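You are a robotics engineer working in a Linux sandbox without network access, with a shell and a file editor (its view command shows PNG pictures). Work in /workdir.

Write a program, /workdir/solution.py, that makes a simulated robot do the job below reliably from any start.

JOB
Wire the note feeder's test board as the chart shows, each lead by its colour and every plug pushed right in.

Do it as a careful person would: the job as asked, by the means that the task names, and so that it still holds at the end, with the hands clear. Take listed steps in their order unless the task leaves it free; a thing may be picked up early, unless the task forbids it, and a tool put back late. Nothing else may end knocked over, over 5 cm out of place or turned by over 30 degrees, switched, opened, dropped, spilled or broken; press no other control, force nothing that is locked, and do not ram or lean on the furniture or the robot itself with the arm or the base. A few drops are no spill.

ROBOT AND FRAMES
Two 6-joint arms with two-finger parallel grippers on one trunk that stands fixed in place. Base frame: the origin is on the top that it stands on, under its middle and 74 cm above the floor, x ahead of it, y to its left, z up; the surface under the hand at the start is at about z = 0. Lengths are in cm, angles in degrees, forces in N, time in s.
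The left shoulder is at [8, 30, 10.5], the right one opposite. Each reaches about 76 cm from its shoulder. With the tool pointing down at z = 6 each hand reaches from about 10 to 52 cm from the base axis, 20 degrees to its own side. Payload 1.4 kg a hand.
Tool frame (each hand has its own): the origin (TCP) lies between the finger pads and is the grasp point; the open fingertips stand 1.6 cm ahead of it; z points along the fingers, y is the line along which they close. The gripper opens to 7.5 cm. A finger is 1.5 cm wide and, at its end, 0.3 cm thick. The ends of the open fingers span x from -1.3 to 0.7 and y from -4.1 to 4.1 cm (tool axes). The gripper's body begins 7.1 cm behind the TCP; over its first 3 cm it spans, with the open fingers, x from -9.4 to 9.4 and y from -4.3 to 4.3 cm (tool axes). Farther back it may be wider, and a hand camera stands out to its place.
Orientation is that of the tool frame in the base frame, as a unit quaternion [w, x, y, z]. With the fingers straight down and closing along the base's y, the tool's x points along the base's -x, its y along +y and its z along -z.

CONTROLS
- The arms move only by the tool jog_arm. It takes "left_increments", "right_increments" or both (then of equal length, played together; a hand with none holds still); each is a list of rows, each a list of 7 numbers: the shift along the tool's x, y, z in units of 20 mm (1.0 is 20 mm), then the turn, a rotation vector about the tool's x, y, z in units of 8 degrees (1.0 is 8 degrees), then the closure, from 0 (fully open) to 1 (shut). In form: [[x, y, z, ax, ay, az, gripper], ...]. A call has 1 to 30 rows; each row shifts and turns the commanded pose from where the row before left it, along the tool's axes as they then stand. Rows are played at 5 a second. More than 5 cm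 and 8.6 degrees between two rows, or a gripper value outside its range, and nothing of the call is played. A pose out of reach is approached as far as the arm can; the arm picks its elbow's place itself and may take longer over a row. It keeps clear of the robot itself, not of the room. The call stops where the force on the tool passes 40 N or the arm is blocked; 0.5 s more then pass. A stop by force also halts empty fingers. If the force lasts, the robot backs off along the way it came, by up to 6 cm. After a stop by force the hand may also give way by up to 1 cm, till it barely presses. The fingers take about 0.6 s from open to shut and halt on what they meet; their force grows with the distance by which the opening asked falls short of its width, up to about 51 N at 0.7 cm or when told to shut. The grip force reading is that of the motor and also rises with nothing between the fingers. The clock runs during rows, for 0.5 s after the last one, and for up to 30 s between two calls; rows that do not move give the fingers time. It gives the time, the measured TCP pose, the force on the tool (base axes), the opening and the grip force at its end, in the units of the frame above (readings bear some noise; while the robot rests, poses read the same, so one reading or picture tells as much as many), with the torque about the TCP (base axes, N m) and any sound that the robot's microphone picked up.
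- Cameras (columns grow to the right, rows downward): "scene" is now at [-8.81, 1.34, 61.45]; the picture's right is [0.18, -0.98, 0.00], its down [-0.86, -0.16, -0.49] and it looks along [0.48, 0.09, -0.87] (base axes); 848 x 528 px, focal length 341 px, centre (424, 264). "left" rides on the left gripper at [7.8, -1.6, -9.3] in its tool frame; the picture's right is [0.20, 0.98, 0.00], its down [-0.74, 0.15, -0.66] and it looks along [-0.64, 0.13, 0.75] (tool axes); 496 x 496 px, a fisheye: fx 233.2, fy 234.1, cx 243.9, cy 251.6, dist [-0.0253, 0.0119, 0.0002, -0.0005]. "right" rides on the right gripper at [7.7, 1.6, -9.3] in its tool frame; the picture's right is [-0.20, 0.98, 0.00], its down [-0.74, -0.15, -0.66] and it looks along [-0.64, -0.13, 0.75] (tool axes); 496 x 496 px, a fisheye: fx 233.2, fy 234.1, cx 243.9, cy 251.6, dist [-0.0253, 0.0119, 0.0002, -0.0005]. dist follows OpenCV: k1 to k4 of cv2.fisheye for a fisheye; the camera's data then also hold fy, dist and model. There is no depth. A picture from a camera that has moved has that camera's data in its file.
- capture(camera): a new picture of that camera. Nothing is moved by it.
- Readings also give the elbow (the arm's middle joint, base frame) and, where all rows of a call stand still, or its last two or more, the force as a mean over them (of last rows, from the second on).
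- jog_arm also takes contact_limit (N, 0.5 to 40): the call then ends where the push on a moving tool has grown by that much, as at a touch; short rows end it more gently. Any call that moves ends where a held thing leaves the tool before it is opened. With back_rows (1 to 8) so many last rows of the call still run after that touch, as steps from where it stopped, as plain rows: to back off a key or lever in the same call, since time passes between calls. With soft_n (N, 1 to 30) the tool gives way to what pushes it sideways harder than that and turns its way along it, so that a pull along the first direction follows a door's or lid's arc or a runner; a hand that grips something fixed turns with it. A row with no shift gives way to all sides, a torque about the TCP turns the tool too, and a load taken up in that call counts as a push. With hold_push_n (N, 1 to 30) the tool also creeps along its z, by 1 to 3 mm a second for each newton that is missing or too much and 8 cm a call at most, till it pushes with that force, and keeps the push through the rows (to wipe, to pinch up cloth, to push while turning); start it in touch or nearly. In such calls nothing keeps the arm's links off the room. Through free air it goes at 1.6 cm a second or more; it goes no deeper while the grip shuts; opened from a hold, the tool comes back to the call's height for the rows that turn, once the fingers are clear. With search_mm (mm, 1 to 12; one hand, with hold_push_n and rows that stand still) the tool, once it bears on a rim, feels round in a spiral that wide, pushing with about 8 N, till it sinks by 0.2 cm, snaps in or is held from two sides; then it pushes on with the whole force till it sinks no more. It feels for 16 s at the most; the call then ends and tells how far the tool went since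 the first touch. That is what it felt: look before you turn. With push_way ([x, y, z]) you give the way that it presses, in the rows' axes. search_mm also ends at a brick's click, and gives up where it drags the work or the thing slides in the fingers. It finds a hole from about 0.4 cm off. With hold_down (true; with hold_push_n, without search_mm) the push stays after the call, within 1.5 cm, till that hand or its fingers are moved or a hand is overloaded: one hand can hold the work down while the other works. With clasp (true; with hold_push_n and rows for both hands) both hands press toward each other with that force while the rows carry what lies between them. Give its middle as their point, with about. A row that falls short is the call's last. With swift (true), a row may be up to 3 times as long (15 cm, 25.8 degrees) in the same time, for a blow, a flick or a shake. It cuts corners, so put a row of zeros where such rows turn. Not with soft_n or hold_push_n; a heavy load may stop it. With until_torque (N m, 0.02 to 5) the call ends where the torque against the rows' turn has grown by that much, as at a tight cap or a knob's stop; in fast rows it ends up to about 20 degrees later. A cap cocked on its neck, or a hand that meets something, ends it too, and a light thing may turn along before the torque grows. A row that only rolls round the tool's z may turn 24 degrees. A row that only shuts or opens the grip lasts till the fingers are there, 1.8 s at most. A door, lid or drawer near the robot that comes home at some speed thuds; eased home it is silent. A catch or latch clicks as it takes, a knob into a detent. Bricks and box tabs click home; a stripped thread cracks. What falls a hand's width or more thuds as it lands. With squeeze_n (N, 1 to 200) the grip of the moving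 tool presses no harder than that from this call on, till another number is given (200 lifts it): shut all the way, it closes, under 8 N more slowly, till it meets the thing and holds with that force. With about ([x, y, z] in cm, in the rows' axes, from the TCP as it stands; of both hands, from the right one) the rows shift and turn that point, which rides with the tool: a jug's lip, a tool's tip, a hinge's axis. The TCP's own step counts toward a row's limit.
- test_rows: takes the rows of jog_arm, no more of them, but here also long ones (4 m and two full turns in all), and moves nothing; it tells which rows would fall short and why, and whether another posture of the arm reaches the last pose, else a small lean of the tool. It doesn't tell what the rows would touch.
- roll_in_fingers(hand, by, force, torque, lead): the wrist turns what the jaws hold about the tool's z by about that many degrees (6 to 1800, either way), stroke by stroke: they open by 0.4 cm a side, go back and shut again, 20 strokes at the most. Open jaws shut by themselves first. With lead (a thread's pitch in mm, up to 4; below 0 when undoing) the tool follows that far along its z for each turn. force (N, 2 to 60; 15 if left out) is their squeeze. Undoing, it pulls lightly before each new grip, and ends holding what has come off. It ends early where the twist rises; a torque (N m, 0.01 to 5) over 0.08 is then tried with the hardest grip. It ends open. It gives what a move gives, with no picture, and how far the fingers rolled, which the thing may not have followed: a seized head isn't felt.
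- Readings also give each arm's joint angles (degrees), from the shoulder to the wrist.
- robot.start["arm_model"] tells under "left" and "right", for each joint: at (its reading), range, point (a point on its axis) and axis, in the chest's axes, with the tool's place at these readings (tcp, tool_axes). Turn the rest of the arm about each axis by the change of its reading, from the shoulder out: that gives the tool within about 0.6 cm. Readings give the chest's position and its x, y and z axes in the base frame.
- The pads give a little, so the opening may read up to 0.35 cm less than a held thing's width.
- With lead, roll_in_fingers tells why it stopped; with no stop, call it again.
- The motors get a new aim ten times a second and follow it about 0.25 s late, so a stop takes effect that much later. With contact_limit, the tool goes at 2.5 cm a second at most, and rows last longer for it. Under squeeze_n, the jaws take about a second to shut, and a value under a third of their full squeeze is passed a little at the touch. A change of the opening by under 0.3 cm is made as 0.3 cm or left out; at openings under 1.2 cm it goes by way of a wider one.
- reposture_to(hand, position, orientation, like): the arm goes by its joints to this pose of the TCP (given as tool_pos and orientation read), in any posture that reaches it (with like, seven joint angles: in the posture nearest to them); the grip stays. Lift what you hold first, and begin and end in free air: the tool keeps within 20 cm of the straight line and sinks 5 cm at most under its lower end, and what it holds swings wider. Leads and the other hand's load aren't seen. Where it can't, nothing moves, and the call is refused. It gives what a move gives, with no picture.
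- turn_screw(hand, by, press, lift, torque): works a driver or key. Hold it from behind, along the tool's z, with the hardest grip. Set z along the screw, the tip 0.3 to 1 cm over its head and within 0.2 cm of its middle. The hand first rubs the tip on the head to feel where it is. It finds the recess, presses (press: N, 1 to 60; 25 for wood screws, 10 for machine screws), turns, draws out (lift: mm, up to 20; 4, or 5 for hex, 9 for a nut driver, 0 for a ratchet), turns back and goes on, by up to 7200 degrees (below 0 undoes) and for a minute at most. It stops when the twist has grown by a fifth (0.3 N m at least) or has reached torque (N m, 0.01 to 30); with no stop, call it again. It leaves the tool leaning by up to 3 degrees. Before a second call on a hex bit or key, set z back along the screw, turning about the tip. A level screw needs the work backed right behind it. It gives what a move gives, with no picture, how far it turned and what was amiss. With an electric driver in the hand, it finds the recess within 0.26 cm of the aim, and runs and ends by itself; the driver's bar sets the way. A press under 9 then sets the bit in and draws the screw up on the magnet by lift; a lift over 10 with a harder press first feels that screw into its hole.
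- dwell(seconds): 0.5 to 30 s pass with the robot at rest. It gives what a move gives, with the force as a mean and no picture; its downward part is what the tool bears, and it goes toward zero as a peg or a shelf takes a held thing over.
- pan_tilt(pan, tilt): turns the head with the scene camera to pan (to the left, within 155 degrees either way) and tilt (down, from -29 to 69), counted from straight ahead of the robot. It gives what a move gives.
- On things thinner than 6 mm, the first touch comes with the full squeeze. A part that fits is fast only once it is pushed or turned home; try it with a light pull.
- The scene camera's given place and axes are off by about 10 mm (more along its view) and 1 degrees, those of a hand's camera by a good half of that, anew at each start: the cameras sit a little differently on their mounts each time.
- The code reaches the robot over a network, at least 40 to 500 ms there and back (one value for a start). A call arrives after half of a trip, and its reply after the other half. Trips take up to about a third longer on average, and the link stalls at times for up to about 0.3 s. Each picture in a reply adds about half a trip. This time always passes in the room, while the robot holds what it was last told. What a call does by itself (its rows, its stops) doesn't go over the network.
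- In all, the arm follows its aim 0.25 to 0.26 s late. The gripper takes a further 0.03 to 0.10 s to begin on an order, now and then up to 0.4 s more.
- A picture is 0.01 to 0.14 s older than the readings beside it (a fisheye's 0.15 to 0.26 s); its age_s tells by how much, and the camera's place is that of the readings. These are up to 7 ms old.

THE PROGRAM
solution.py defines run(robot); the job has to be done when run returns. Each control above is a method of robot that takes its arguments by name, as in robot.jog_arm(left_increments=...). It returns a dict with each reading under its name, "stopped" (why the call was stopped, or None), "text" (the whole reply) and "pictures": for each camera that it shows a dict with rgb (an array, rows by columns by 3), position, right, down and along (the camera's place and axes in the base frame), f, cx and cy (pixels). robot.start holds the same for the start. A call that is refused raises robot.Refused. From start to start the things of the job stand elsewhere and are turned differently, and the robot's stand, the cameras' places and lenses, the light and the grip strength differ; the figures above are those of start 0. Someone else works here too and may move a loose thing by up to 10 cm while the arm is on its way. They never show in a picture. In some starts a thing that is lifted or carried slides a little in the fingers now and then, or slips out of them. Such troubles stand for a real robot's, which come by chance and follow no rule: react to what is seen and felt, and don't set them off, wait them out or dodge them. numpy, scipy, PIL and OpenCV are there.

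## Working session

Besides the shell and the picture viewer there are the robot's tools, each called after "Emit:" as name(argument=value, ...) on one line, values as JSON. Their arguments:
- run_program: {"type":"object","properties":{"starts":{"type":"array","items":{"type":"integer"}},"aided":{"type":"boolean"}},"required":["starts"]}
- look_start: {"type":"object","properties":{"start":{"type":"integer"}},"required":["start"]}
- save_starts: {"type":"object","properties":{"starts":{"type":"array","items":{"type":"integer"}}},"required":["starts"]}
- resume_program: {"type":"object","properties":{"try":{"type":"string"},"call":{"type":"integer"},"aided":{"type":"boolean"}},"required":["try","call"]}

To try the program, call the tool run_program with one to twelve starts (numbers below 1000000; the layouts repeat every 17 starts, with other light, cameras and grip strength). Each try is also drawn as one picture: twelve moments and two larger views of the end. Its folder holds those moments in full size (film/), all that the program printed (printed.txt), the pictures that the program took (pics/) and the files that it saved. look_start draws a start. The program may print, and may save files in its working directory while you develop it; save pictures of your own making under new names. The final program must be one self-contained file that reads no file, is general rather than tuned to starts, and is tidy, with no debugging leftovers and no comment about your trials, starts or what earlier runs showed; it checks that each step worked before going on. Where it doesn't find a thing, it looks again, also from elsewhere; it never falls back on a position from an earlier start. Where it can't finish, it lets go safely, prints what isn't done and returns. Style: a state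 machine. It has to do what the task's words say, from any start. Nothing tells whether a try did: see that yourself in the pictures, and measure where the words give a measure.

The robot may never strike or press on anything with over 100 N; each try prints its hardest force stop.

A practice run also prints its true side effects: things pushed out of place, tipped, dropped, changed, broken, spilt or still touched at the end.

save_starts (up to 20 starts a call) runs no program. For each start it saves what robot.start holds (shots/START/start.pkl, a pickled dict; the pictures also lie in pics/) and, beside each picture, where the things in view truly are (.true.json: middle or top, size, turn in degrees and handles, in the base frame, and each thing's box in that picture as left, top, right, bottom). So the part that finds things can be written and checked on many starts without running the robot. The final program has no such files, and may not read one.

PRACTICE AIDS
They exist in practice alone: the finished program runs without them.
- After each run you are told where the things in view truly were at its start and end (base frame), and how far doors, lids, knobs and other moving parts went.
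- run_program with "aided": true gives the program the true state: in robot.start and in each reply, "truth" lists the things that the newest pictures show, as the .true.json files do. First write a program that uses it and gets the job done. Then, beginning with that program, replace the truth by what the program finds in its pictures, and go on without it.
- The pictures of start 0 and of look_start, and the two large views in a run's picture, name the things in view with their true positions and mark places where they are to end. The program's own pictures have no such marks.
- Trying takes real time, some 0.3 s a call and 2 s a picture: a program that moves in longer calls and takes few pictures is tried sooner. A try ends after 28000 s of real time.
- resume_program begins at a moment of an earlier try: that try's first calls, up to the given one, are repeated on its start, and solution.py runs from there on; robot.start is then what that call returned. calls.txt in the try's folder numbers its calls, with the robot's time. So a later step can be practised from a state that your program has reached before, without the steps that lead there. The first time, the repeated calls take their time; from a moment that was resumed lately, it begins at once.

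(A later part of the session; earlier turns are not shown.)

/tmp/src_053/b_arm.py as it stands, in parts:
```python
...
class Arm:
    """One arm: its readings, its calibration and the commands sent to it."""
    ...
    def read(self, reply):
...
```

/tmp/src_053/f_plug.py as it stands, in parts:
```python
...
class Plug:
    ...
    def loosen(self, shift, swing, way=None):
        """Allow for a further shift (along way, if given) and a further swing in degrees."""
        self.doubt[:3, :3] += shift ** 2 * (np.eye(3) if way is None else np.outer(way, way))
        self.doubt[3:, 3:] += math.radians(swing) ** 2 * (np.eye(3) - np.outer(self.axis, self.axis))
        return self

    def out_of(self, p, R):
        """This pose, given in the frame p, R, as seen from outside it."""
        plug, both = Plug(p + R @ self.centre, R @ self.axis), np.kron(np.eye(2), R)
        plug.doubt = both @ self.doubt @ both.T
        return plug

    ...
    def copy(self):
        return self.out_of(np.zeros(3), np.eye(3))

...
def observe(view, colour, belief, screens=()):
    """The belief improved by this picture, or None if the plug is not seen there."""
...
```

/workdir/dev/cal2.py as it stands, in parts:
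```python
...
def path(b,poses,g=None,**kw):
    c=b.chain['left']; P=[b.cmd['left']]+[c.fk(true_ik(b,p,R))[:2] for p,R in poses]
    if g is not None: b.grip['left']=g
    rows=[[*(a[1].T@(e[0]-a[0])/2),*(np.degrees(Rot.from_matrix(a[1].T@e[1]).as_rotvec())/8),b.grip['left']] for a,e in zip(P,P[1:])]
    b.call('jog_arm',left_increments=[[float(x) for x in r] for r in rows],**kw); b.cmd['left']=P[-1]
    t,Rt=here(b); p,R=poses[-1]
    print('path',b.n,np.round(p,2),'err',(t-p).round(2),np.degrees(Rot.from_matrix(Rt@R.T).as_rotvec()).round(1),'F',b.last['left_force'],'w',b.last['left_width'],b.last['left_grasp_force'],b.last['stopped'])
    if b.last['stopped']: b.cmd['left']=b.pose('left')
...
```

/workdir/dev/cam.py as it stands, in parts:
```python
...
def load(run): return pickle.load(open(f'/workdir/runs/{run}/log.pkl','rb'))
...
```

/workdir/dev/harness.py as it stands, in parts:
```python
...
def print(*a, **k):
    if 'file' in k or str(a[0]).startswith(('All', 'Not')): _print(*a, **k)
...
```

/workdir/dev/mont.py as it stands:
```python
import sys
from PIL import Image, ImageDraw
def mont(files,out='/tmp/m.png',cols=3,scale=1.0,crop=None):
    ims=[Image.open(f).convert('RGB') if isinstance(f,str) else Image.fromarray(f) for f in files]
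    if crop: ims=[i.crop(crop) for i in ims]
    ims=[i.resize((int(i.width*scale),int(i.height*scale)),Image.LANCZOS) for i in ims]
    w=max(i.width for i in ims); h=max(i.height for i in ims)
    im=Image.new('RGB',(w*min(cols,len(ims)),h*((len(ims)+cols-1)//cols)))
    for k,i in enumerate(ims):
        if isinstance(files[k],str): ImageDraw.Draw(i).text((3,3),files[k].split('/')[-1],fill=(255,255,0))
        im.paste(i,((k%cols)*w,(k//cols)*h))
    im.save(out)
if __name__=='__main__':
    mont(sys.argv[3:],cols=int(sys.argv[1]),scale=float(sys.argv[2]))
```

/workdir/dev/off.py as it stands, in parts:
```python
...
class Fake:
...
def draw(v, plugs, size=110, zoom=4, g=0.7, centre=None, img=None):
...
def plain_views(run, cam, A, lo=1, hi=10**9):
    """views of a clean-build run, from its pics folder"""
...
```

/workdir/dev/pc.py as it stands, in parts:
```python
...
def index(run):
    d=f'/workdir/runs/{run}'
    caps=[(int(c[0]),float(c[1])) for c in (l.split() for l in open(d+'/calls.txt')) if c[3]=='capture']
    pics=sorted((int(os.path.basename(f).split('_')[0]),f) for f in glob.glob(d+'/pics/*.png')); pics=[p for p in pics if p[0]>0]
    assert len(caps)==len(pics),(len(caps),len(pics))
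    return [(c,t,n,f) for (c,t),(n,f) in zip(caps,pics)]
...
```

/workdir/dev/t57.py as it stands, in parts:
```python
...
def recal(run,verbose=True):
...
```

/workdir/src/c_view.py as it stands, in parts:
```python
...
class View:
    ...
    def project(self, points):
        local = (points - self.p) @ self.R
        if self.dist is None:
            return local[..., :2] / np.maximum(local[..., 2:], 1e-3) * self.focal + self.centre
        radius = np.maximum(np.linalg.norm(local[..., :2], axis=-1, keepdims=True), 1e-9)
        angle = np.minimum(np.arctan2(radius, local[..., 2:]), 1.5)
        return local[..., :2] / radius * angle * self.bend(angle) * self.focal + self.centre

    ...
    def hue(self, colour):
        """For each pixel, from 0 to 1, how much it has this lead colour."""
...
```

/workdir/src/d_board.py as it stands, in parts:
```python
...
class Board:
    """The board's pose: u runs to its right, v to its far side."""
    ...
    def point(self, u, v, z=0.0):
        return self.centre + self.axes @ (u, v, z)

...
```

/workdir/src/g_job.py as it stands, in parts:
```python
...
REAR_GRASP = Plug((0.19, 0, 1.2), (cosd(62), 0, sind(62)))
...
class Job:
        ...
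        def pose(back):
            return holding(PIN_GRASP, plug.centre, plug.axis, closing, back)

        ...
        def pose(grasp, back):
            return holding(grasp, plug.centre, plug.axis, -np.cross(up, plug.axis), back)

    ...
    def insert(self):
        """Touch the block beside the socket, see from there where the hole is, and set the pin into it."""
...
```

View /tmp/m.png

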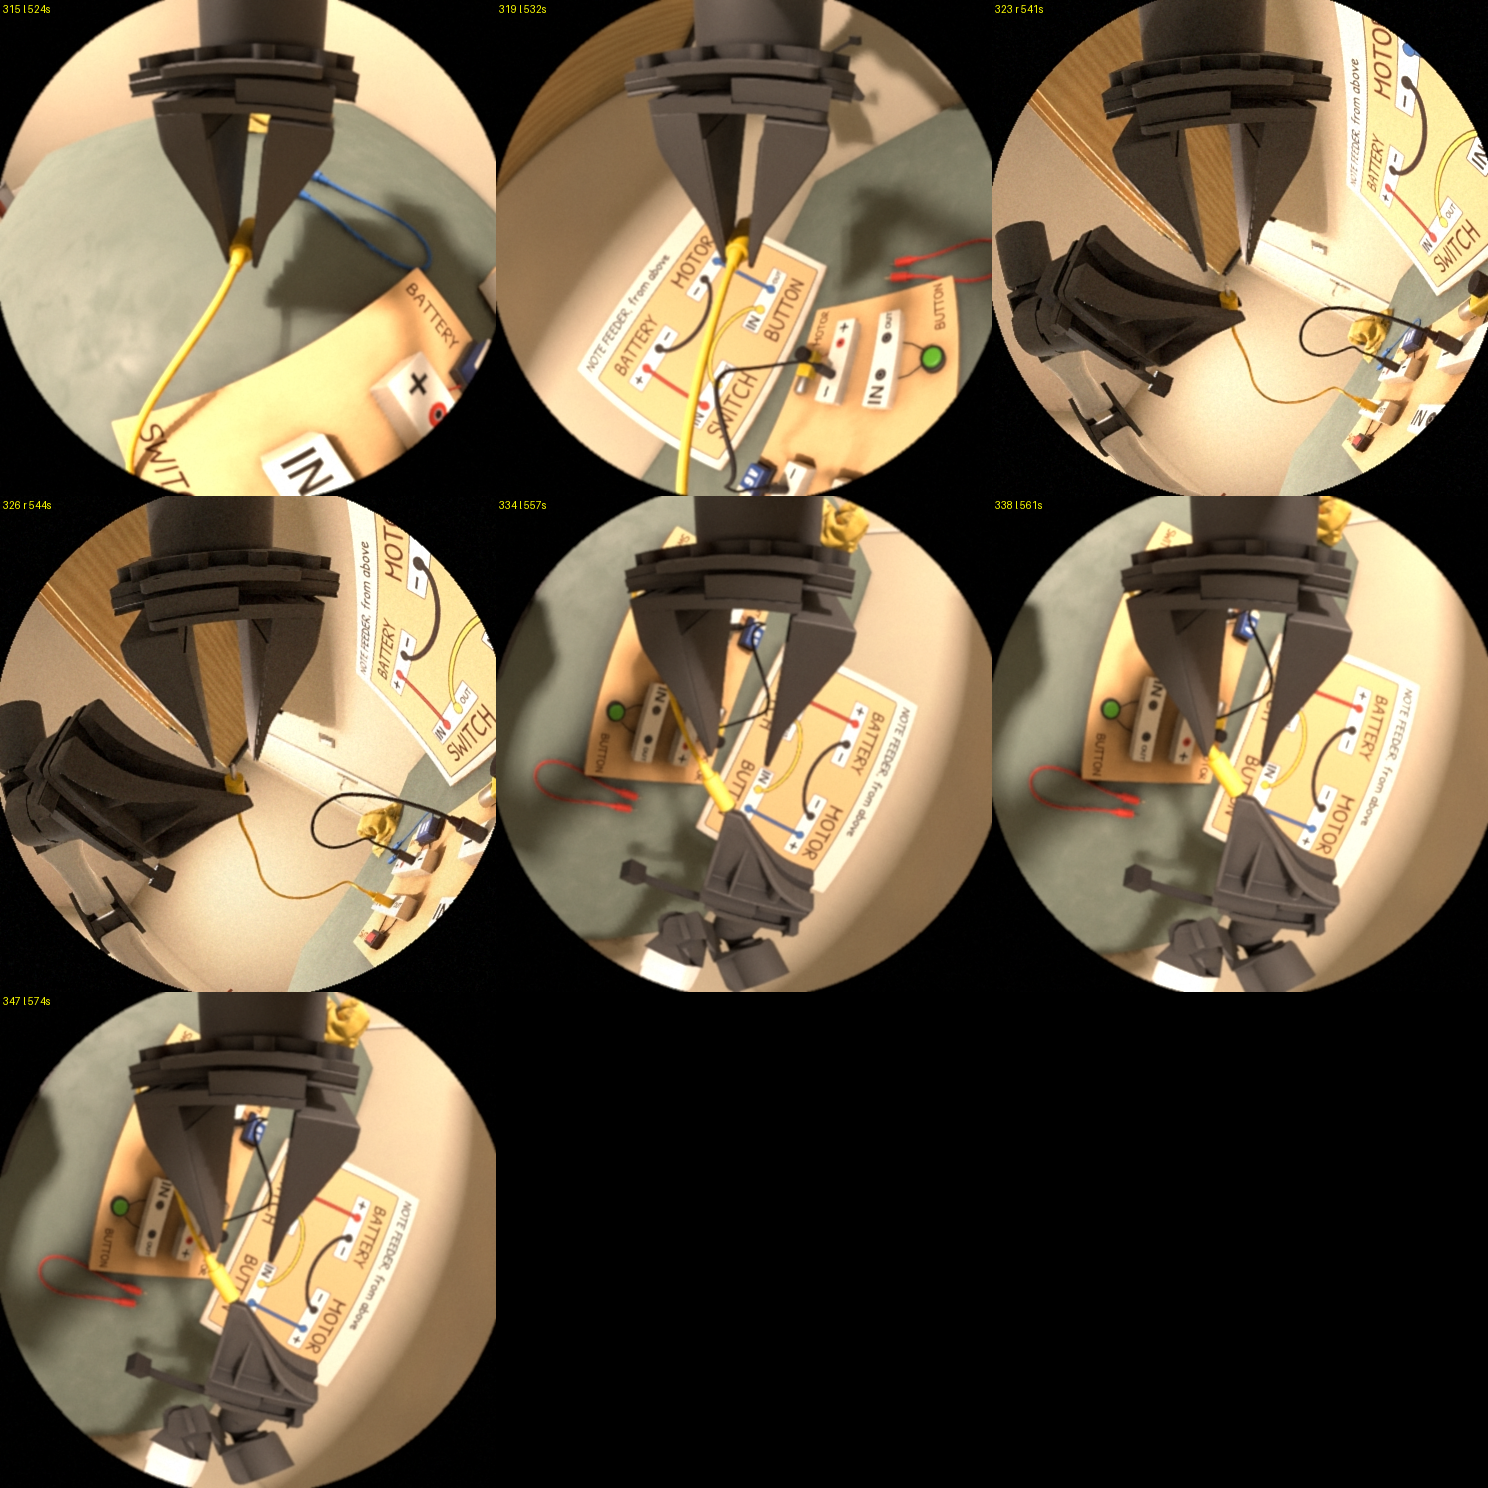

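```bash
cd /workdir; cat dev/t57.py | head -60; ls /tmp/cal_* 2>/dev/null; cat src/b_arm.py | sed -n 130,346p
```

```text
exec(open('/workdir/dev/off.py').read())
import time
def note(*a): print(*[np.round(x,2) if not isinstance(x,str) else x for x in a])
def recal(run,verbose=True):
    s=run.split('start')[1]
    st=pickle.load(open(f'/workdir/shots/{s}/start.pkl','rb')); rob=Fake(st); A={h:Arm(rob,h) for h in('left','right')}
    T=json.load(open(f'/workdir/shots/{s}/pics/000_scene.true.json'))['things']; b=[t for t in T if 'board' in t['name']][0]; TB=Board(*b['centre'][:2],b['yaw'])
    sv=plain_views(run,'scene',{},1,30)[-1]
    B,_=locate_board(sv,np.array([32.0,15,0]),45,range(-180,0,3))
    for h,n in(('left',14),('right',12)):
        A[h].width=4.0; V=plain_views(run,h,A,1,90)[:n]; t=time.time()
        B=fit_arm(A[h],V,B,h=='left'); print(h,round(time.time()-t,1),'s',TB.local(B.centre),B.yaw-TB.yaw)
    return A,B,TB
if __name__=='__main__':
    for run in sys.argv[1:]: recal(run)
/tmp/cal_019_start0.pkl
/tmp/cal_019_start2.pkl
/tmp/cal_019_start5.pkl
/tmp/cal_019_start8.pkl
/tmp/cal_038_start403.pkl
/tmp/cal_045_start513.pkl
/tmp/cal_045_start517.pkl
/tmp/cal_045_start521.pkl
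        self.width = reply[self.name + "_width"]
        self.force = np.array(reply[self.name + "_force"])
        self.sounds.update(sound for sound in ("snap", "pop") if sound in reply.get("heard", ""))

    def track(self, reading):
        """The links follow their motors once the play is taken up."""
        self.reading, self.q = reading, np.clip(self.q, reading - JOINT_PLAY, reading + JOINT_PLAY)

    def bends(self, q):
        """How far the joints truly stand from q: their offsets and their sag under the hand's weight."""
        sag = (JOINT_SAG + np.r_[0, self.errors[18:]]) / SAG_LEVER
        return np.radians(self.errors[6:12] + sag * self.chain.levers(q, HAND_MASS_CENTRE, -UP))

    def base_pose(self):
        R = turn(np.radians(self.errors[15:18]))
        return self.base + self.errors[12:15] - R @ self.base, R

    def pose(self, q=None):
        """Where the tool truly is at these joint readings (by default the present ones)."""
        q = self.q if q is None else q
        p, R = self.chain.forward(q + self.bends(q))
        shift, tilt = self.base_pose()
        return p @ tilt.T + shift, tilt @ R

    def camera_pose(self, q):
        p, R = self.pose(q)
        return p + R @ (self.mount[0] + self.errors[:3]), R @ turn(np.radians(self.errors[3:6])) @ self.mount[1]

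    def place(self, point):
        """A point of the tool frame in the world."""
        p, R = self.pose()
        return p + R @ point

    def outline(self, q=None, opening=None):
        """The hand's outline points in the world, for one joint vector or a stack of them."""
        p, R = self.pose(q)
        points = hand_points(self.opening if opening is None else opening)
        if self.load:
            points = np.vstack([points, self.load.tip])
        return p[..., None, :] + points @ np.swapaxes(R, -1, -2)

    def solve(self, p, R, near=None, margin=2.0):
        """Joint readings at which the tool truly has this pose, or None."""
        shift, tilt = self.base_pose()
        p, R = tilt.T @ (p - shift), tilt.T @ R
        if near is None:
            near = self.chain.home.copy()
            bearing = math.radians(yaw_of(p - 17 * R[:, 2] - self.base))
            near[0] = bearing * self.chain.axes[0, 2]
            twist = self.chain.forward(near)[1].T @ R
            near[5] -= math.atan2(twist[1, 0] - twist[0, 1], twist[0, 0] + twist[1, 1])
        q = self.chain.inverse(p, R, near)
        if q is None:
            return None
        q = (q - self.bends(q - self.bends(q)) + math.pi) % (2 * math.pi) - math.pi
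        return q if self.chain.margin(q) >= margin else None

    def posture(self, p, R, near=None):
        """Joint readings for a pose that has to be reached."""
        q = self.solve(p, R, near, margin=0.5)
        if q is None:
            raise Setback(f"the {self.name} arm cannot reach {np.round(p, 1)}")
        return q

    def aloft(self, p, R):
        """Joint readings for this high pose, with the tool swung outward no more than it must be."""
        outward = unit(at_height(p, 0) - self.base)
        for lean in np.radians(range(0, 120, 10)):
            q = self.solve(p + 5 * math.sin(lean) * outward, turn(lean * np.cross(outward, UP)) @ R, margin=3)
            if q is not None:
                return q
        raise Setback(f"the {self.name} arm cannot rise to {np.round(p, 1)}")

    def need(self, p, R):
        """Joint readings for a pose close to the present one."""
        return self.posture(p, R, self.q)

    def give(self, q, force):
        """How far beyond q the joints must be commanded for the held pin to exert this force."""
        return self.chain.levers(q, self.load.tip, force) / 100 / JOINT_STIFFNESS

    def rows(self, path, speed):
        """jog_arm rows that take the commanded pose through these joint vectors."""
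        rows, last = [], self.aim
        for goal in path:
            count = 1
            while True:
                poses = [self.chain.forward(last + (goal - last) * i / count) for i in range(count + 1)]
                steps = np.array([[*(Ra.T @ (b - a) / 2), *(np.degrees(rotvec(Ra.T @ Rb)) / 8)]
                                  for (a, Ra), (b, Rb) in zip(poses, poses[1:])])
                load = max(np.linalg.norm(steps[:, :3], axis=1).max() * 10 / speed,
                           np.linalg.norm(steps[:, 3:], axis=1).max())
                if load <= 1:
                    break
                count = int(count * load) + 1
            rows += steps.tolist()
            last = goal
        return rows

    def send(self, rows, **options):
        """Play the rows; False if the arm was stopped or fell short."""
        closure = 1 - self.opening / FULL_OPENING
        for i in range(0, len(rows), 30):
            part = [[*map(float, row), float(closure)] for row in rows[i:i + 30]]
            reply = self.robot.jog_arm(**{self.name + "_increments": part}, **options)
            self.read(reply)
            if reply["stopped"] or any("out of reach" in key for key in reply):
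                self.aim_known = bool(reply["stopped"])
                if reply["stopped"] or np.linalg.norm(self.force) < 10:
                    self.aim = self.reading
                return False
        return True

    def follow(self, path, speed=14.0, rest=1, **options):
        """Command these joint vectors in turn, at so many cm a second; False if stopped."""
        rows = self.rows(path, speed) + [[0.0] * 6] * rest
        self.aim = path[-1]
        return self.send(rows, **options)

    def lead(self, q, start):
        """The command that brings the joints from start to q against their friction."""
        return q + (JOINT_FRICTION + JOINT_PLAY) * np.clip((q - start) / math.radians(0.25), -1, 1)

    def reset_aim(self):
        """Make the present pose the commanded one: this ends a push, and the drift of many moves."""
        p, R = self.chain.forward(self.reading)
        x, y, z, w = Rotation.from_matrix(R).as_quat().tolist()
        like = np.insert(np.degrees(self.reading), 2, 0).tolist()
        try:
            self.read(self.robot.reposture_to(hand=self.name, position=p.tolist(), orientation=[w, x, y, z], like=like))
            self.aim, self.aim_known = self.reading, True
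        except self.robot.Refused:
            note("!! reposture refused")  #D
            self.follow([self.reading], speed=3.0, rest=2)

    def is_near(self, q):
        if math.dist(self.pose()[0], self.pose(q)[0]) > 1.0: note("!! miss", self.name, self.pose()[0] - self.pose(q)[0], np.degrees(self.q - q), self.robot.n)  #D
        return math.dist(self.pose()[0], self.pose(q)[0]) < 1.6

    def go(self, q, via=(), **options):
        """Move through free air to q.  If the hand ends up elsewhere, the command has drifted or a cord holds it."""
        if not self.aim_known:
            self.reset_aim()
        origin, start = self.q, via[-1] if len(via) else self.q
        free = self.follow([*via, self.lead(q, start)], **options)
        if free and not self.is_near(q):
            self.reset_aim()
            free = self.follow([self.lead(q, self.q)], speed=6.0) and self.is_near(q)
        if free:
            self.aim = self.aim + 0.12 * np.clip(self.q - q, -0.015, 0.015) * (np.abs(q - start) > 0.05)
        elif np.abs(self.q - q).max() > min(0.04, 0.15 * np.abs(origin - q).max()):
            back = origin - self.q
            self.follow([self.q + back * 0.15 / max(0.15, np.abs(back).max())], speed=6.0)
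            raise Setback(f"the {self.name} arm was stopped on its way")

    def slide(self, p, R, speed=6.0, rest=2):
        """Move straight to this pose."""
        here = self.pose()[0]
        goal, via = self.need(p, R), []
        if math.dist(here, p) > 3:
            via = [self.need((here + p) / 2, self.pose((self.q + goal) / 2)[1])]
        self.go(goal, via, speed=speed, rest=rest)

    def settle(self, p, R, within=0.1):
        """Move straight to this pose and work off what friction leaves of the way."""
        self.slide(p, R)
        goal = self.need(p, R)
        for _ in range(3):
            if math.dist(self.pose()[0], p) < within:
                break
            short = goal - self.q
            onward = np.abs(self.aim - self.reading) > 0.4 * JOINT_FRICTION
            onward &= np.sign(self.aim - self.reading) == np.sign(short)
            aim = np.where(onward, self.aim + short, goal + (0.85 * JOINT_FRICTION + JOINT_PLAY) * np.sign(short))
            self.follow([np.where(np.abs(short) > JOINT_TOLERANCE, aim, self.aim)], rest=2)
            note("      settle", np.degrees(short), np.degrees(goal - self.q), self.pose()[0] - p)  #D

    def withdraw(self, distance):
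        """Move the hand straight back, as far toward this distance as the arm can."""
        p, R = self.pose()
        for share in (1.0, 0.7, 0.4):
            goal = self.solve(p - share * distance * R[:, 2], R, self.q, margin=0.5)
            if goal is not None:
                self.follow([self.lead(goal, self.q)], speed=8.0, rest=0)
                return

    def rise(self, height):
        """Go straight up to this height, if the hand is lower, in stages so that a caught cord is felt early."""
        p, R = self.pose()
        for z in np.arange(height, p[2] + 1, -4.0)[::-1]:
            self.go(self.aloft(at_height(p, z), R), speed=10.0, rest=0)

    def wait(self):
        """Come to rest and take new readings."""
        self.send([[0.0] * 6])

    def grip(self, opening):
        self.opening = opening
        self.wait()

    def let_go(self, opening=2.4, distance=4.0):
        self.grip(opening)
        self.load = None
        self.withdraw(distance)

    @property
    def holds(self):
        return self.load is not None and self.width > 0.1

    def look(self):
        return View(self.robot.capture(camera=self.name)["pictures"][self.name], self)

    def solids(self):
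        p, R = self.pose()
        return [p + solid @ R.T for solid in gripper_solids(self.width)]
```

```bash
cd /workdir; cat src/e_room.py
```

```text
# -------------------------------------------------------------------------- room and travel

# What stands on the board, as (u, v, half size along u, half size along v, top).
FIXTURES = ([(0, 0, *BOARD_HALF, BOARD_TOP), (-8.3, 7.7, 3, 2.2, 5), (7.8, 7.7, 4, 2.2, 6.1),
             (-8.3, -7.5, 2, 1.8, 5), (8, -7.5, 2, 2, 5)]
            + [(u, v, *BLOCK_HALF, BLOCK_TOP) for u, v in BLOCKS])
FIXTURE_COLOURS = [("blue", "black"), ("yellow", "black"), ("red", "black"), ("black",)]
SEATED_TOP = 8.4
CORD_TOP = 12.0                                   # a cord rises straight from its plug up to here ...
ARCH_TOP, ARCH_SWAY, ARCH_BULGE = 19.0, 7.5, 2.5  # ... and with both plugs in it arches so high, aside and beyond them
LEASH = 21.0                                      # how far a cord may span between the bends at its two plugs


class Room:
    """What the hands have to keep clear of, and ways for them to travel."""

    def __init__(self, board, chart, arms):
        self.board, self.chart, self.arms = board, chart, arms
        self.posts = [(np.zeros(2), 6.0, 70.0)] + [(arm.base[:2], 7.0, 21.0) for arm in arms]
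        self.seated = {}                          # socket name: colour of the plug in it
        self.leash = None                         # where the held plug's cord is anchored, if it is

    def fixed_clearance(self, points):
        """Distance from each point to the chart, the walls and the robot's posts."""
        u, v, z = np.moveaxis(self.chart.local(points), -1, 0)
        gaps = [np.maximum(np.maximum(abs(u) - 22, 0.9 * (0.45 * z - v) - 1.5), z - 28), 17 - v, points[..., 1] - WALL]
        gaps += [np.maximum(np.linalg.norm(points[..., :2] - axis, axis=-1) - radius, z - top)
                 for axis, radius, top in self.posts]
        return np.min(gaps, 0)

    def clearance(self, points, cords=False, but=None):
        """Distance from each point to the nearest obstacle, but for the plug in one socket; with cords, those too."""
        size = (2, 2, CORD_TOP) if cords else (0.6, 0.6, SEATED_TOP)
        plugs = [(*SOCKETS[name], *size) for name in self.seated if name != but]
        u, v, z = np.moveaxis(self.board.local(points), -1, 0)
        gaps = [np.maximum(np.maximum(abs(u - bu) - du, abs(v - bv) - dv), z - top)
                for bu, bv, du, dv, top in FIXTURES + plugs]
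        return np.min([z, self.fixed_clearance(points), *gaps], 0)

    def anchor(self, colour):
        """Where the cord of this colour rises from a seated plug, if it does."""
        sockets = [self.board.socket(name) for name, tint in self.seated.items() if tint == colour]
        return at_height(sockets[0], SEATED_TOP) if sockets else None

    def lookalikes(self, colour):
        """The fixtures and seated plugs that have this colour too, as solids."""
        boxes = [fixture for fixture, tints in zip(FIXTURES[1:], FIXTURE_COLOURS) if colour in tints]
        boxes += [(*SOCKETS[name], 0.7, 0.7, SEATED_TOP) for name, tint in self.seated.items() if tint == colour]
        return [self.board.centre + box((u - du, u + du), (v - dv, v + dv), (BOARD_TOP, top)) @ self.board.axes.T
                for u, v, du, dv, top in boxes]

    def resting_place(self, eye, sight):
        """Where a plug seen along this line lies on the table, the board or a block; None if it is in their sides."""
        line = eye + np.outer((eye[2] - np.array([BLOCK_TOP, BOARD_TOP, 0]) - PLUG_RADIUS) / -sight[2], sight)
        level = 0 if self.board.beyond_blocks(line[0]) < 0 else 1 if self.board.beyond(line[1]) < 0 else 2
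        return line[level] if self.clearance(np.linspace(eye, line[level], 40)).min() > 0.1 else None

    def may_lie_at(self, point, colour):
        """Whether a loose plug of this colour can be at this point."""
        anchor = self.anchor(colour)
        return (min(math.dist(point[:2], axis) for axis, _, _ in self.posts) > 11
                and (anchor is None or 2.5 < math.dist(point[:2], anchor[:2]) < CORD_LENGTH + 2))

    def rest_on_ground(self, plug):
        """Take in that a plug whose front is seen about as low as it can lie does lie there."""
        place, radius = (PLUG_TIP, 0.15) if plug.axis[2] < -0.3 else (PLUG_FACE, PLUG_RADIUS)
        lowest = radius + (BOARD_TOP if self.board.beyond(plug.at(place)) < 0 else 0.0)
        return plug.learn(place, UP, lowest * UP, 0.1) if plug.at(place)[2] < lowest + 0.4 else plug

    def rings(self, view, board):
        """The empty sockets that this view shows about where they would be with this pose of the board."""
        return find_rings(view, board, RING_REACH, [name for name in SOCKETS if name not in self.seated])

    def follow_board(self, view):
        """Whether this view shows that the board has been moved; if so, its new pose is taken over.

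        A part of the board can match in the wrong place, so the sockets have to bear the new pose out.
        """
        board = self.board
        seen, score = locate_board(view, board.centre, 13, board.yaw + np.arange(-30, 31, 1.5))
        _, unmoved = locate_board(view, board.centre, 0.6, board.yaw + np.arange(-1, 2))
        note("    board", score, unmoved, seen and board.local(seen.centre))  #D
        if score > max(0.25, 1.05 * unmoved):
            rings = self.rings(view, seen)
            gain = len(rings) - len(self.rings(view, board))
            if gain > 0 or gain == 0 and score > max(0.35, 2 * unmoved):
                self.board = seen.fitted(view, rings)
                note("    moved", gain, board.local(self.board.centre))  #D
        return self.board is not board

    def cord_slack(self, arm, q, grasp):
        """By how much the cord of a plug in this grasp is neither taut nor wound round the fingers at q.

        From a plug that is held from behind, the cord leaves between the fingers on the side away from the camera.
        """
        if self.leash is None or grasp is None:
            return np.full(q.shape[:-1], math.inf)
        p, R = arm.pose(q)
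        anchor = np.einsum("...i,...ij->...j", self.leash - p, R) - grasp.rear
        chord = anchor + 2 * R[..., 2, :] + 3 * grasp.axis
        bend = np.arccos(-unit(chord) @ grasp.axis)
        span = np.linalg.norm(chord, axis=-1) + 1.5 * (bend - np.sin(bend))
        unwound = 0.45 * np.abs(anchor[..., 1]) - anchor @ np.cross((0, 1, 0), grasp.axis) - 0.5
        return np.minimum(LEASH - span, unwound if grasp.axis[2] > 0.7 else math.inf)

    def gap(self, arm, q, other_hand=None):
        """Distance of the hand from all else at q; other_hand is a search tree of that one's outline."""
        points = arm.outline(q)
        gaps = self.clearance(points, cords=True)
        if other_hand is not None:
            gaps = np.minimum(gaps, other_hand.query(points, distance_upper_bound=9)[0])
        return gaps.min(-1)

    def headroom(self, points):
        """Distance from each point to the spaces in which the cords of finished leads arch."""
        local, gaps = self.board.local(points), [np.full(points.shape[:-1], math.inf)]
        for colour in COLOURS:
            ends = np.array([SOCKETS[name] for name, tint in self.seated.items() if tint == colour])
            if len(ends) == 2:
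                span = np.abs(ends[0] - ends[1])
                half = np.r_[np.maximum(span / 2 + ARCH_BULGE, ARCH_SWAY - span), ARCH_TOP]
                gaps.append((np.abs(local - np.r_[ends.mean(0), 0]) - half).max(-1))
        return np.min(gaps, 0)

    def route(self, arm, goal, gap, headroom):
        """Joint vectors by way of which the arm gets to goal with a slack cord and so much room, or None.

        Near an end that has less room, less is asked; the arches count only if both ends are out of them.
        """
        other_hand = cKDTree(next(other for other in self.arms if other is not arm).outline())

        def leeway(q):
            return np.stack([self.gap(arm, q, other_hand), self.cord_slack(arm, q, arm.load),
                             self.headroom(arm.outline(q)).min(-1)], -1)

        ends = [(end, leeway(end)) for end in (arm.q, goal)]
        least = gap, 0.0, headroom if all(there[2] > -1.5 for _, there in ends) else -math.inf

        def free(q):
            wanted = np.min([np.abs(q - end).max(1, keepdims=True) / 0.1 + there for end, there in ends], 0)
            return (leeway(q) > np.minimum(wanted, least) - 0.3).all(1)

        def passable(a, b):
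            return free(np.linspace(a, b, 3 + int(np.abs(b - a).max() / 0.05))).all()

        if passable(arm.q, goal):
            return []
        trees = [[[arm.q]], [[goal]]]             # the ways known from either end
        for spread in np.linspace(0.08, 0.45, 12):
            stops = RANDOM.normal(arm.q + RANDOM.uniform(0, 1, (400, 1)) * (goal - arm.q), spread)
            for stop in stops[(arm.chain.margin(stops) > 3) & free(stops)][:60]:
                ways = [min(tree, key=lambda way: math.dist(way[-1], stop) + 0.15 * len(way)) for tree in trees]
                joined = [passable(way[-1], stop) for way in ways]
                if all(joined):
                    path = [*ways[0], stop, *ways[1][::-1]]
                    for i in range(len(path) - 2, 0, -1):
                        if passable(path[i - 1], path[i + 1]):
                            del path[i]
                    return path[1:-1]
                for tree, way in itertools.compress(zip(trees, ways), joined):
                    tree.append([*way, stop])
        return None

    def travel(self, arm, goal, **options):
        for gap, headroom in ((2.5, 1.0), (1.8, -2.0), (1.2, -math.inf)):
            via = self.route(arm, goal, gap, headroom)
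            if via is not None:
                return arm.go(goal, via, **options)
        raise Setback(f"no free way for the {arm.name} arm")

    def viewpoints(self, arm, target, near, far, steepest=1.0):
        """Joint vectors that give the hand camera a free view of target, and the lines of sight."""
        low, high = np.radians([(-40, -40, 36, -40, 35, -112), (40, 75, 150, 84, 145, 112)])
        postures, sights = np.empty((0, 6)), np.empty((0, 3))
        for _ in range(5):
            q = RANDOM.uniform(low, high, (50000, 6))
            q[:, 0] += math.radians(yaw_of(target - arm.base)) * arm.chain.axes[0, 2]
            p, R = arm.camera_pose(q)
            sight, distance = unit(target - p), np.linalg.norm(target - p, axis=1)
            local = np.einsum("ni,nij->nj", sight, R)
            good = (near < distance) & (distance < far) & (local[:, 1] < -0.25) & (local[:, 2] > cosd(42))
            good &= (-steepest < sight[:, 2]) & (sight[:, 2] < -0.55)
            q, sight = q[good][:400], sight[good][:400]
            good = (self.gap(arm, q) > 2.5) & (self.headroom(arm.outline(q)).min(-1) > 0) & (arm.chain.margin(q) > 3)
            postures, sights = np.vstack([postures, q[good]]), np.vstack([sights, sight[good]])
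            if len(postures) > 20:
                break
        return postures, sights
```

```bash
cd /workdir; cat > dev/t70.py <<'EOF'
exec(open('/workdir/dev/t57.py').read().split("if __name__")[0])
run='061_start678'
A,B,TB=recal(run)
pickle.dump(({h:A[h].errors for h in A},(*B.centre[:2],B.yaw),{h:A[h].cast for h in A}),open(f'/tmp/cal2_{run}.pkl','wb'))
print({h:A[h].cast for h in A})
EOF
time python3 dev/t70.py; grep -n "capture" runs/061_start678/calls.txt | sed -n 1,5p; python3 - <<'EOF'
import sys; sys.path.insert(0,'/workdir/dev')
from pc import index
for c,t,n,f in index('061_start678'):
    if 300<c<420: print(c,t,n,f)
EOF
sed -n 320,372p runs/061_start678/calls.txt | cut -c1-200
```

```text
  pass left 13 86 0.67
  pass left 13 83 0.66
  pass left 13 83 0.66
  pass left 14 85 0.64
  pass left 14 85 0.64
  calibrated left 14 85 0.79 [-0.17 -0.38  0.85  0.01 -0.06  0.25  0.   -0.54  0.26  0.05  0.12 -1.86 -0.   -0.    0.02 -0.26 -0.33  0.   -0.   -0.07  0.41  0.71  0.31]
left 9.9 s [-0.23 -0.1   0.  ] 0.7964398069070739
  pass right 2 11 0.64
  pass right 12 89 0.72
  pass right 11 69 0.6
  pass right 12 90 0.71
  pass right 12 90 0.71
  calibrated right 12 90 0.97 [ 0.15 -1.02  0.26  0.42  0.72  0.18  0.23  1.35  0.09  5.2  -0.17 -1.22  2.33 -0.03  0.23  0.17 -0.75  0.01 -0.37 -0.27 -0.05  0.23  0.13]
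right 7.8 s [-0.23 -0.1   0.  ] 0.7964398069070739
{'left': array([0.32, 0.04, 0.01]), 'right': array([0.28, 0.03, 0.01])}
4:4 6.1 s capture
6:6 10.5 s capture
8:8 13.5 s capture
10:10 16.9 s capture
12:12 19.4 s capture
302 508.6 342 /workdir/runs/061_start678/pics/342_left.png
306 515.6 346 /workdir/runs/061_start678/pics/346_left.png
309 518.4 349 /workdir/runs/061_start678/pics/349_left.png
315 524.4 355 /workdir/runs/061_start678/pics/355_left.png
319 532.1 360 /workdir/runs/061_start678/pics/360_left.png
323 540.6 364 /workdir/runs/061_start678/pics/364_right.png
326 543.6 367 /workdir/runs/061_start678/pics/367_right.png
334 557.0 376 /workdir/runs/061_start678/pics/376_left.png
338 561.2 380 /workdir/runs/061_start678/pics/380_left.png
347 573.8 389 /workdir/runs/061_start678/pics/389_left.png
361 596.7 404 /workdir/runs/061_start678/pics/404_left.png
363 600.6 406 /workdir/runs/061_start678/pics/406_left.png
365 604.2 408 /workdir/runs/061_start678/pics/408_left.png
367 608.1 410 /workdir/runs/061_start678/pics/410_left.png
369 612.9 412 /workdir/runs/061_start678/pics/412_left.png
371 617.0 414 /workdir/runs/061_start678/pics/414_left.png
373 623.0 417 /workdir/runs/061_start678/pics/417_left.png
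375 628.6 419 /workdir/runs/061_start678/pics/419_left.png
377 634.8 421 /workdir/runs/061_start678/pics/421_left.png
379 640.2 423 /workdir/runs/061_start678/pics/423_left.png
386 651.6 430 /workdir/runs/061_start678/pics/430_left.png
388 655.2 432 /workdir/runs/061_start678/pics/432_left.png
390 659.4 435 /workdir/runs/061_start678/pics/435_left.png
392 663.6 437 /workdir/runs/061_start678/pics/437_left.png
394 668.6 439 /workdir/runs/061_start678/pics/439_left.png
396 672.5 441 /workdir/runs/061_start678/pics/441_left.png
398 678.5 443 /workdir/runs/061_start678/pics/443_left.png
400 683.3 445 /workdir/runs/061_start678/pics/445_left.png
402 686.8 447 /workdir/runs/061_start678/pics/447_left.png
404 692.3 449 /workdir/runs/061_start678/pics/449_left.png
406 698.2 452 /workdir/runs/061_start678/pics/452_left.png
413 713.7 459 /workdir/runs/061_start678/pics/459_left.png
415 717.9 461 /workdir/runs/061_start678/pics/461_left.png
417 723.0 463 /workdir/runs/061_start678/pics/463_left.png
419 726.4 465 /workdir/runs/061_start678/pics/465_left.png
320 537.6 s jog_arm
321 539.4 s jog_arm
322 540.6 s jog_arm
323 540.6 s capture
324 542.4 s jog_arm
325 543.5 s jog_arm
326 543.6 s capture
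327 544.6 s jog_arm
328 546.1 s jog_arm
329 547.3 s jog_arm
330 548.2 s jog_arm
331 549.2 s jog_arm
332 550.5 s jog_arm
333 557.0 s jog_arm
334 557.0 s capture
335 558.8 s jog_arm
336 560.0 s jog_arm
337 561.1 s jog_arm
338 561.2 s capture
339 562.2 s jog_arm
340 562.9 s jog_arm
341 563.7 s jog_arm
342 564.8 s jog_arm
343 568.0 s jog_arm
344 568.8 s jog_arm
345 570.0 s jog_arm
346 573.8 s jog_arm
347 573.8 s capture
348 574.8 s jog_arm
349 575.5 s jog_arm
350 576.3 s jog_arm
351 577.4 s jog_arm
352 580.8 s jog_arm
353 583.9 s jog_arm
354 585.0 s jog_arm
355 585.8 s jog_arm
356 586.5 s jog_arm
357 587.3 s jog_arm
358 588.4 s jog_arm
359 593.2 s jog_arm
360 596.7 s jog_arm
361 596.7 s capture
362 600.5 s jog_arm
363 600.6 s capture
364 604.1 s jog_arm
365 604.2 s capture
366 608.0 s jog_arm
367 608.1 s capture
368 612.8 s jog_arm
369 612.9 s capture
370 616.9 s jog_arm
371 617.0 s capture
372 623.0 s jog_arm
real	0m19.152s
user	0m19.159s
sys	0m0.084s
```

```bash
cd /workdir; cat > dev/t71.py <<'EOF'
exec(open('/workdir/dev/off.py').read())
run='061_start678'
st=pickle.load(open(f'/workdir/shots/678/start.pkl','rb')); rob=Fake(st); A={h:Arm(rob,h) for h in('left','right')}
E,b,C=pickle.load(open(f'/tmp/cal2_{run}.pkl','rb')); B=Board(*b)
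for h in A: A[h].errors=E[h]; A[h].cast=C[h]
A['left'].width=2.8
V=plain_views(run,'left',A,376,389)+plain_views(run,'left',A,417,419)+plain_views(run,'left',A,445,445)
ims=[]
for v in V:
    c={376:(496-220,496-295),380:(496-233,496-280),389:(496-222,496-290)}.get(v.call)
    if c is None:
        c=v.project(B.point(8,-9,2)).round().astype(int)
    x,y=c; h=50
    def crop(a): 
        pad=cv2.copyMakeBorder(a,100,100,100,100,cv2.BORDER_CONSTANT); return np.ascontiguousarray(np.rot90(cv2.resize(pad[y+100-h:y+100+h,x+100-h:x+100+h],None,fx=3,fy=3,interpolation=cv2.INTER_CUBIC),2))
    ims.append(crop(v.rgb)); ims.append(crop(np.repeat(np.uint8(v.hue('yellow')*255)[...,None],3,2)))
    if v.call<400: print(v.call, v.rgb[y,x-12:x+13:2].tolist())
mont(ims,cols=4,out='/tmp/m.png')
EOF
python3 dev/t71.py
```

```text
376 [[252, 215, 102], [255, 245, 111], [255, 255, 123], [255, 254, 130], [255, 255, 135], [254, 254, 128], [254, 251, 114], [255, 241, 95], [255, 221, 72], [250, 197, 64], [193, 148, 65], [140, 120, 82], [128, 119, 95]]
380 [[255, 254, 119], [254, 253, 127], [255, 255, 142], [255, 255, 150], [255, 255, 149], [255, 255, 138], [255, 253, 119], [255, 255, 103], [255, 246, 82], [254, 218, 58], [244, 189, 64], [200, 153, 80], [224, 181, 122]]
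389 [[252, 210, 124], [255, 232, 115], [255, 251, 116], [255, 255, 127], [255, 255, 138], [255, 255, 137], [255, 255, 128], [255, 248, 108], [255, 235, 87], [254, 212, 63], [229, 176, 61], [167, 133, 72], [131, 117, 88]]
```

View /tmp/m.png

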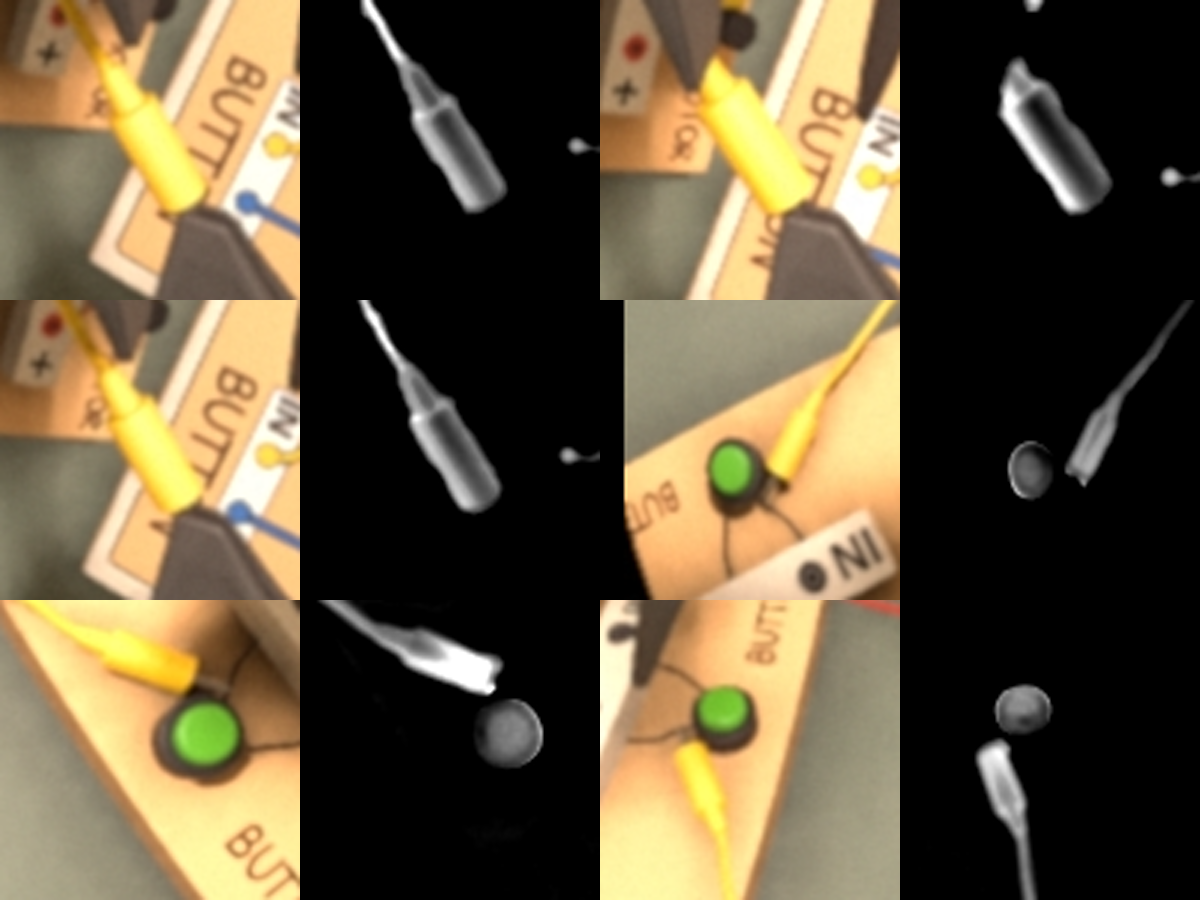

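```bash
cd /workdir; cat > dev/t72.py <<'EOF'
exec(open('/workdir/dev/off.py').read())
def note(*a): print(*[np.round(x,2) if not isinstance(x,(str,type(None))) else x for x in a])
run='061_start678'
st=pickle.load(open(f'/workdir/shots/678/start.pkl','rb')); rob=Fake(st); A={h:Arm(rob,h) for h in('left','right')}
E,b,C=pickle.load(open(f'/tmp/cal2_{run}.pkl','rb')); B=Board(*b)
for h in A: A[h].errors=E[h]; A[h].cast=C[h]
A['left'].width=2.8
V=plain_views(run,'left',A,376,389)
ims=[]
for v,back in zip(V,(4.0,1.5,4.0)):
    p,R=A['left'].pose(v.q)
    g=REAR_GRASP.copy(); g.centre=g.centre+(0,0,back)
    bel=g.out_of(p,R).loosen(0.3,5)
    r=observe(v,'yellow',bel)
    print(v.call, r and r.quality)
    ims.append(draw(v,[bel]+([r] if r else []),g=1.0))
mont(ims,cols=3,out='/tmp/m.png')
EOF
python3 dev/t72.py
```

```text
    observe 376 yellow [0.24 0.15 0.45] 40 [-0.57 -0.56 -0.59] [ 3.85  2.1  -2.46]
376 0.06863981993162616
    observe 380 yellow [0.23 0.13 0.4 ] 44 [ 0.07 -0.28 -0.05] [ 0.1  -0.08  1.48]
380 None
    observe 389 yellow [0.25 0.16 0.45] 40 [-0.71 -0.22 -0.6 ] [7.01 3.7  0.81]
389 0.0700561702131249
```

View /tmp/m.png

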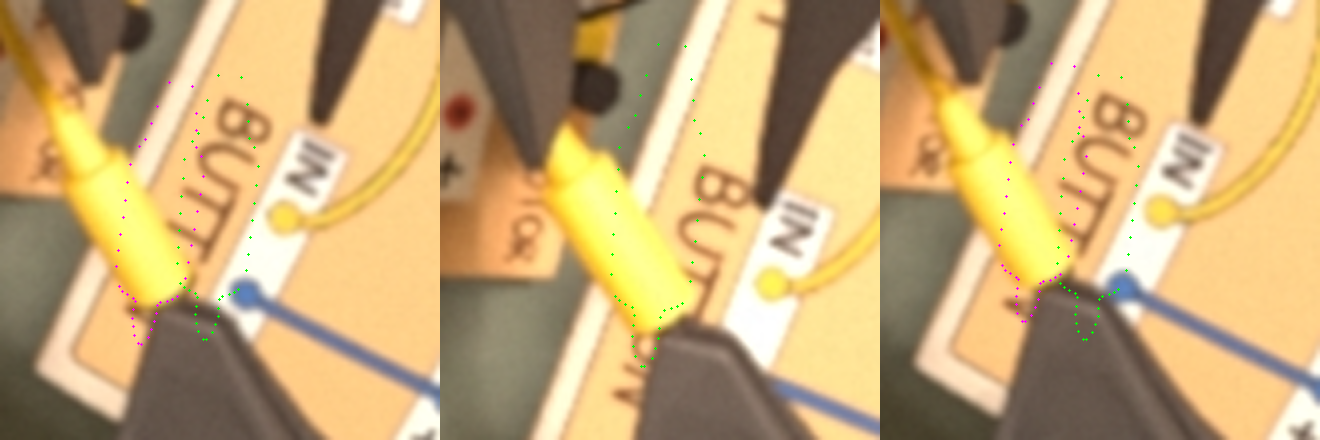

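```bash
cd /workdir; for d in runs/053_* runs/054_* runs/061_*; do n=$(grep -vc "All eight" $d/printed.txt); echo "$d $n $(tail -1 $d/calls.txt)"; grep -v "All eight" $d/printed.txt | sort | uniq -c | head -5 | cut -c1-150; done; cat src/d_board.py | sed -n 1,50p; cat dev/build.sh; cat dev/devtail.py 2>/dev/null | head -120; ls dev
```

```text
runs/053_start513 0 662 1173.2 s jog_arm
runs/053_start517 0 763 1474.2 s jog_arm
runs/053_start521 0 674 1276.9 s jog_arm
runs/053_start522 0 680 1113.0 s jog_arm
runs/053_start523 0 689 1154.3 s jog_arm
runs/053_start524 0 713 1158.4 s jog_arm
runs/053_start525 0 719 1344.1 s jog_arm
runs/053_start526 0 691 1306.9 s jog_arm
runs/053_start527 0 801 1383.0 s jog_arm
runs/053_start528 0 749 1354.6 s jog_arm
runs/053_start529 0 696 1174.2 s jog_arm
runs/053_start531 0 728 1182.9 s jog_arm
runs/054_start532 5 784 1309.9 s jog_arm
      1 find: no loose yellow plug is to be seen
      4 survey: the chart and the board are not both in view
runs/054_start533 0 670 1082.2 s jog_arm
runs/054_start534 0 684 1313.0 s jog_arm
runs/054_start535 0 692 1233.4 s jog_arm
runs/054_start536 0 697 1136.5 s jog_arm
runs/054_start537 0 688 1107.5 s jog_arm
runs/054_start538 0 701 1385.4 s jog_arm
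runs/054_start539 0 676 1091.2 s jog_arm
runs/054_start540 1 683 1399.9 s jog_arm
      1 pick: the left hand shut to 0.0 cm, not on a plug's body
runs/054_start541 0 694 1108.9 s jog_arm
runs/054_start542 3 731 1372.1 s jog_arm
      3 pick: the left hand shut to 0.0 cm, not on a plug's body
runs/054_start543 0 675 1122.3 s jog_arm
runs/061_start611 0 664 1296.6 s jog_arm
runs/061_start614 0 687 1205.4 s jog_arm
runs/061_start615 0 656 1381.3 s jog_arm
runs/061_start622 0 687 1115.9 s jog_arm
runs/061_start629 0 668 1360.7 s jog_arm
runs/061_start633 0 686 1190.6 s jog_arm
runs/061_start652 0 680 1126.6 s jog_arm
runs/061_start668 1 699 1506.1 s jog_arm
      1 find: no loose yellow plug is to be seen
runs/061_start672 0 664 1137.6 s jog_arm
runs/061_start673 0 688 1167.6 s jog_arm
runs/061_start678 42 1512 2823.5 s jog_arm
      1 Not done: no plug has snapped home at BUTTON IN.
      2 fetch: there is no free spot to lay the plug down
     26 find: no loose yellow plug is to be seen
     10 pick: neither hand can get at the yellow plug
      1 pick: the left arm was stopped on its way
runs/061_start681 0 671 1386.5 s jog_arm
# --------------------------------------------------------------------------- board and chart

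BOARD_HALF = np.array([18.0, 10.5])
BOARD_TOP = 2.7
BLOCK_HALF = np.array([5.15, 1.3])
BLOCK_TOP = 4.7
BLOCKS = [(u, v) for v in (3, -3) for u in (-9, 9)]
SOCKETS = {"BATTERY +": (-11, 3), "BATTERY -": (-7, 3), "MOTOR -": (7, 3), "MOTOR +": (11, 3),
           "SWITCH IN": (-11, -3), "SWITCH OUT": (-7, -3), "BUTTON IN": (7, -3), "BUTTON OUT": (11, -3)}
RING_RADIUS = 0.62
RING_REACH = 1.2                                  # how far from its place a socket is sought
COLOURS = ("red", "yellow", "black", "blue")


class Board:
    """The board's pose: u runs to its right, v to its far side."""

    def __init__(self, x, y, yaw):
        self.centre, self.yaw = np.array([x, y, 0.0]), yaw
        self.axes = np.column_stack([heading(yaw), heading(yaw + 90), UP])

    def point(self, u, v, z=0.0):
        return self.centre + self.axes @ (u, v, z)

    def local(self, points):
        return (points - self.centre) @ self.axes

    def socket(self, name):
        return self.point(*SOCKETS[name], BLOCK_TOP)

    def moved(self, change):
        return Board(*(np.r_[self.centre[:2], self.yaw] + change))

    def fitted(self, view, rings):
        """This pose set right by the socket rings that the view shows at these pixels."""
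        seen = {name: view.hit(pixel, BLOCK_TOP) for name, pixel in rings.items()}

        def misses(change):
            return np.concatenate([change / 8] + [self.moved(change).socket(name) - seen[name] for name in seen])

        return self.moved(least_squares(misses, np.zeros(3)).x)

    def beyond(self, points):
        """How far points lie outside the board's outline; below 0 over the board."""
        return (np.abs(self.local(points)[..., :2]) - BOARD_HALF).max(-1)

    def beyond_blocks(self, points):
        local = self.local(points)[..., None, :2]
        return (np.abs(local - BLOCKS) - BLOCK_HALF).max(-1).min(-1)

#!/bin/bash
# build.sh clean : the program alone;  build.sh [python lines...] : with the development harness
cd /workdir
if [ "$1" = clean ]; then cat src/[a-z]_*.py | grep -v '#D$' > solution.py; else cat src/[a-z]_*.py dev/harness.py > solution.py; for l in "$@"; do echo "$l" >> solution.py; done; fi
python3 -c "import ast;ast.parse(open('/workdir/solution.py').read())"
b1.py
b2.py
b3.py
build.sh
cal.py
cal2.py
cal_s2.pkl
cam.py
chk.py
drag.py
e1.py
e10.py
e11.py
e12.py
e13.py
e14.py
e2.py
e3.py
e4.py
e5.py
e6.py
e7.py
e8.py
e9.py
edit.py
ev.py
f1.py
f2.py
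f3.py
fits.py
g1.py
g2.py
g_job_old.txt
harness.py
kin1.py
kin2.py
last.py
lib0.py
lint.py
mk403.py
mkjob.py
model2.py
mont.py
off.py
path.py
pc.py
plan1.py
plan2.py
plan3.py
plan4.py
pv.py
res.py
seats.py
sec.sh
show.py
story.sh
t0.py
t1.py
t10.py
t11.py
t12.py
t13.py
t14.py
t15.py
t16.py
t17.py
t18.py
t19.py
t2.py
t20.py
t21.py
t22.py
t23.py
t24.py
t25.py
t26.py
t27.py
t28.py
t3.py
t30.py
t31.py
t32.py
t33.py
t34.py
t35.py
t36.py
t37.py
t38.py
t39.py
t4.py
t40.py
t41.py
t42.py
t43.py
t44.py
t45.py
t46.py
t47.py
t48.py
t49.py
t5.py
t50.py
t51.py
t52.py
t53.py
t54.py
t55.py
t56.py
t57.py
t58.py
t59.py
t6.py
t60.py
t61.py
t62.py
t63.py
t64.py
t65.py
t66.py
t67.py
t68.py
t69.py
t7.py
t70.py
t71.py
t72.py
t8.py
t9.py
x1.py
```

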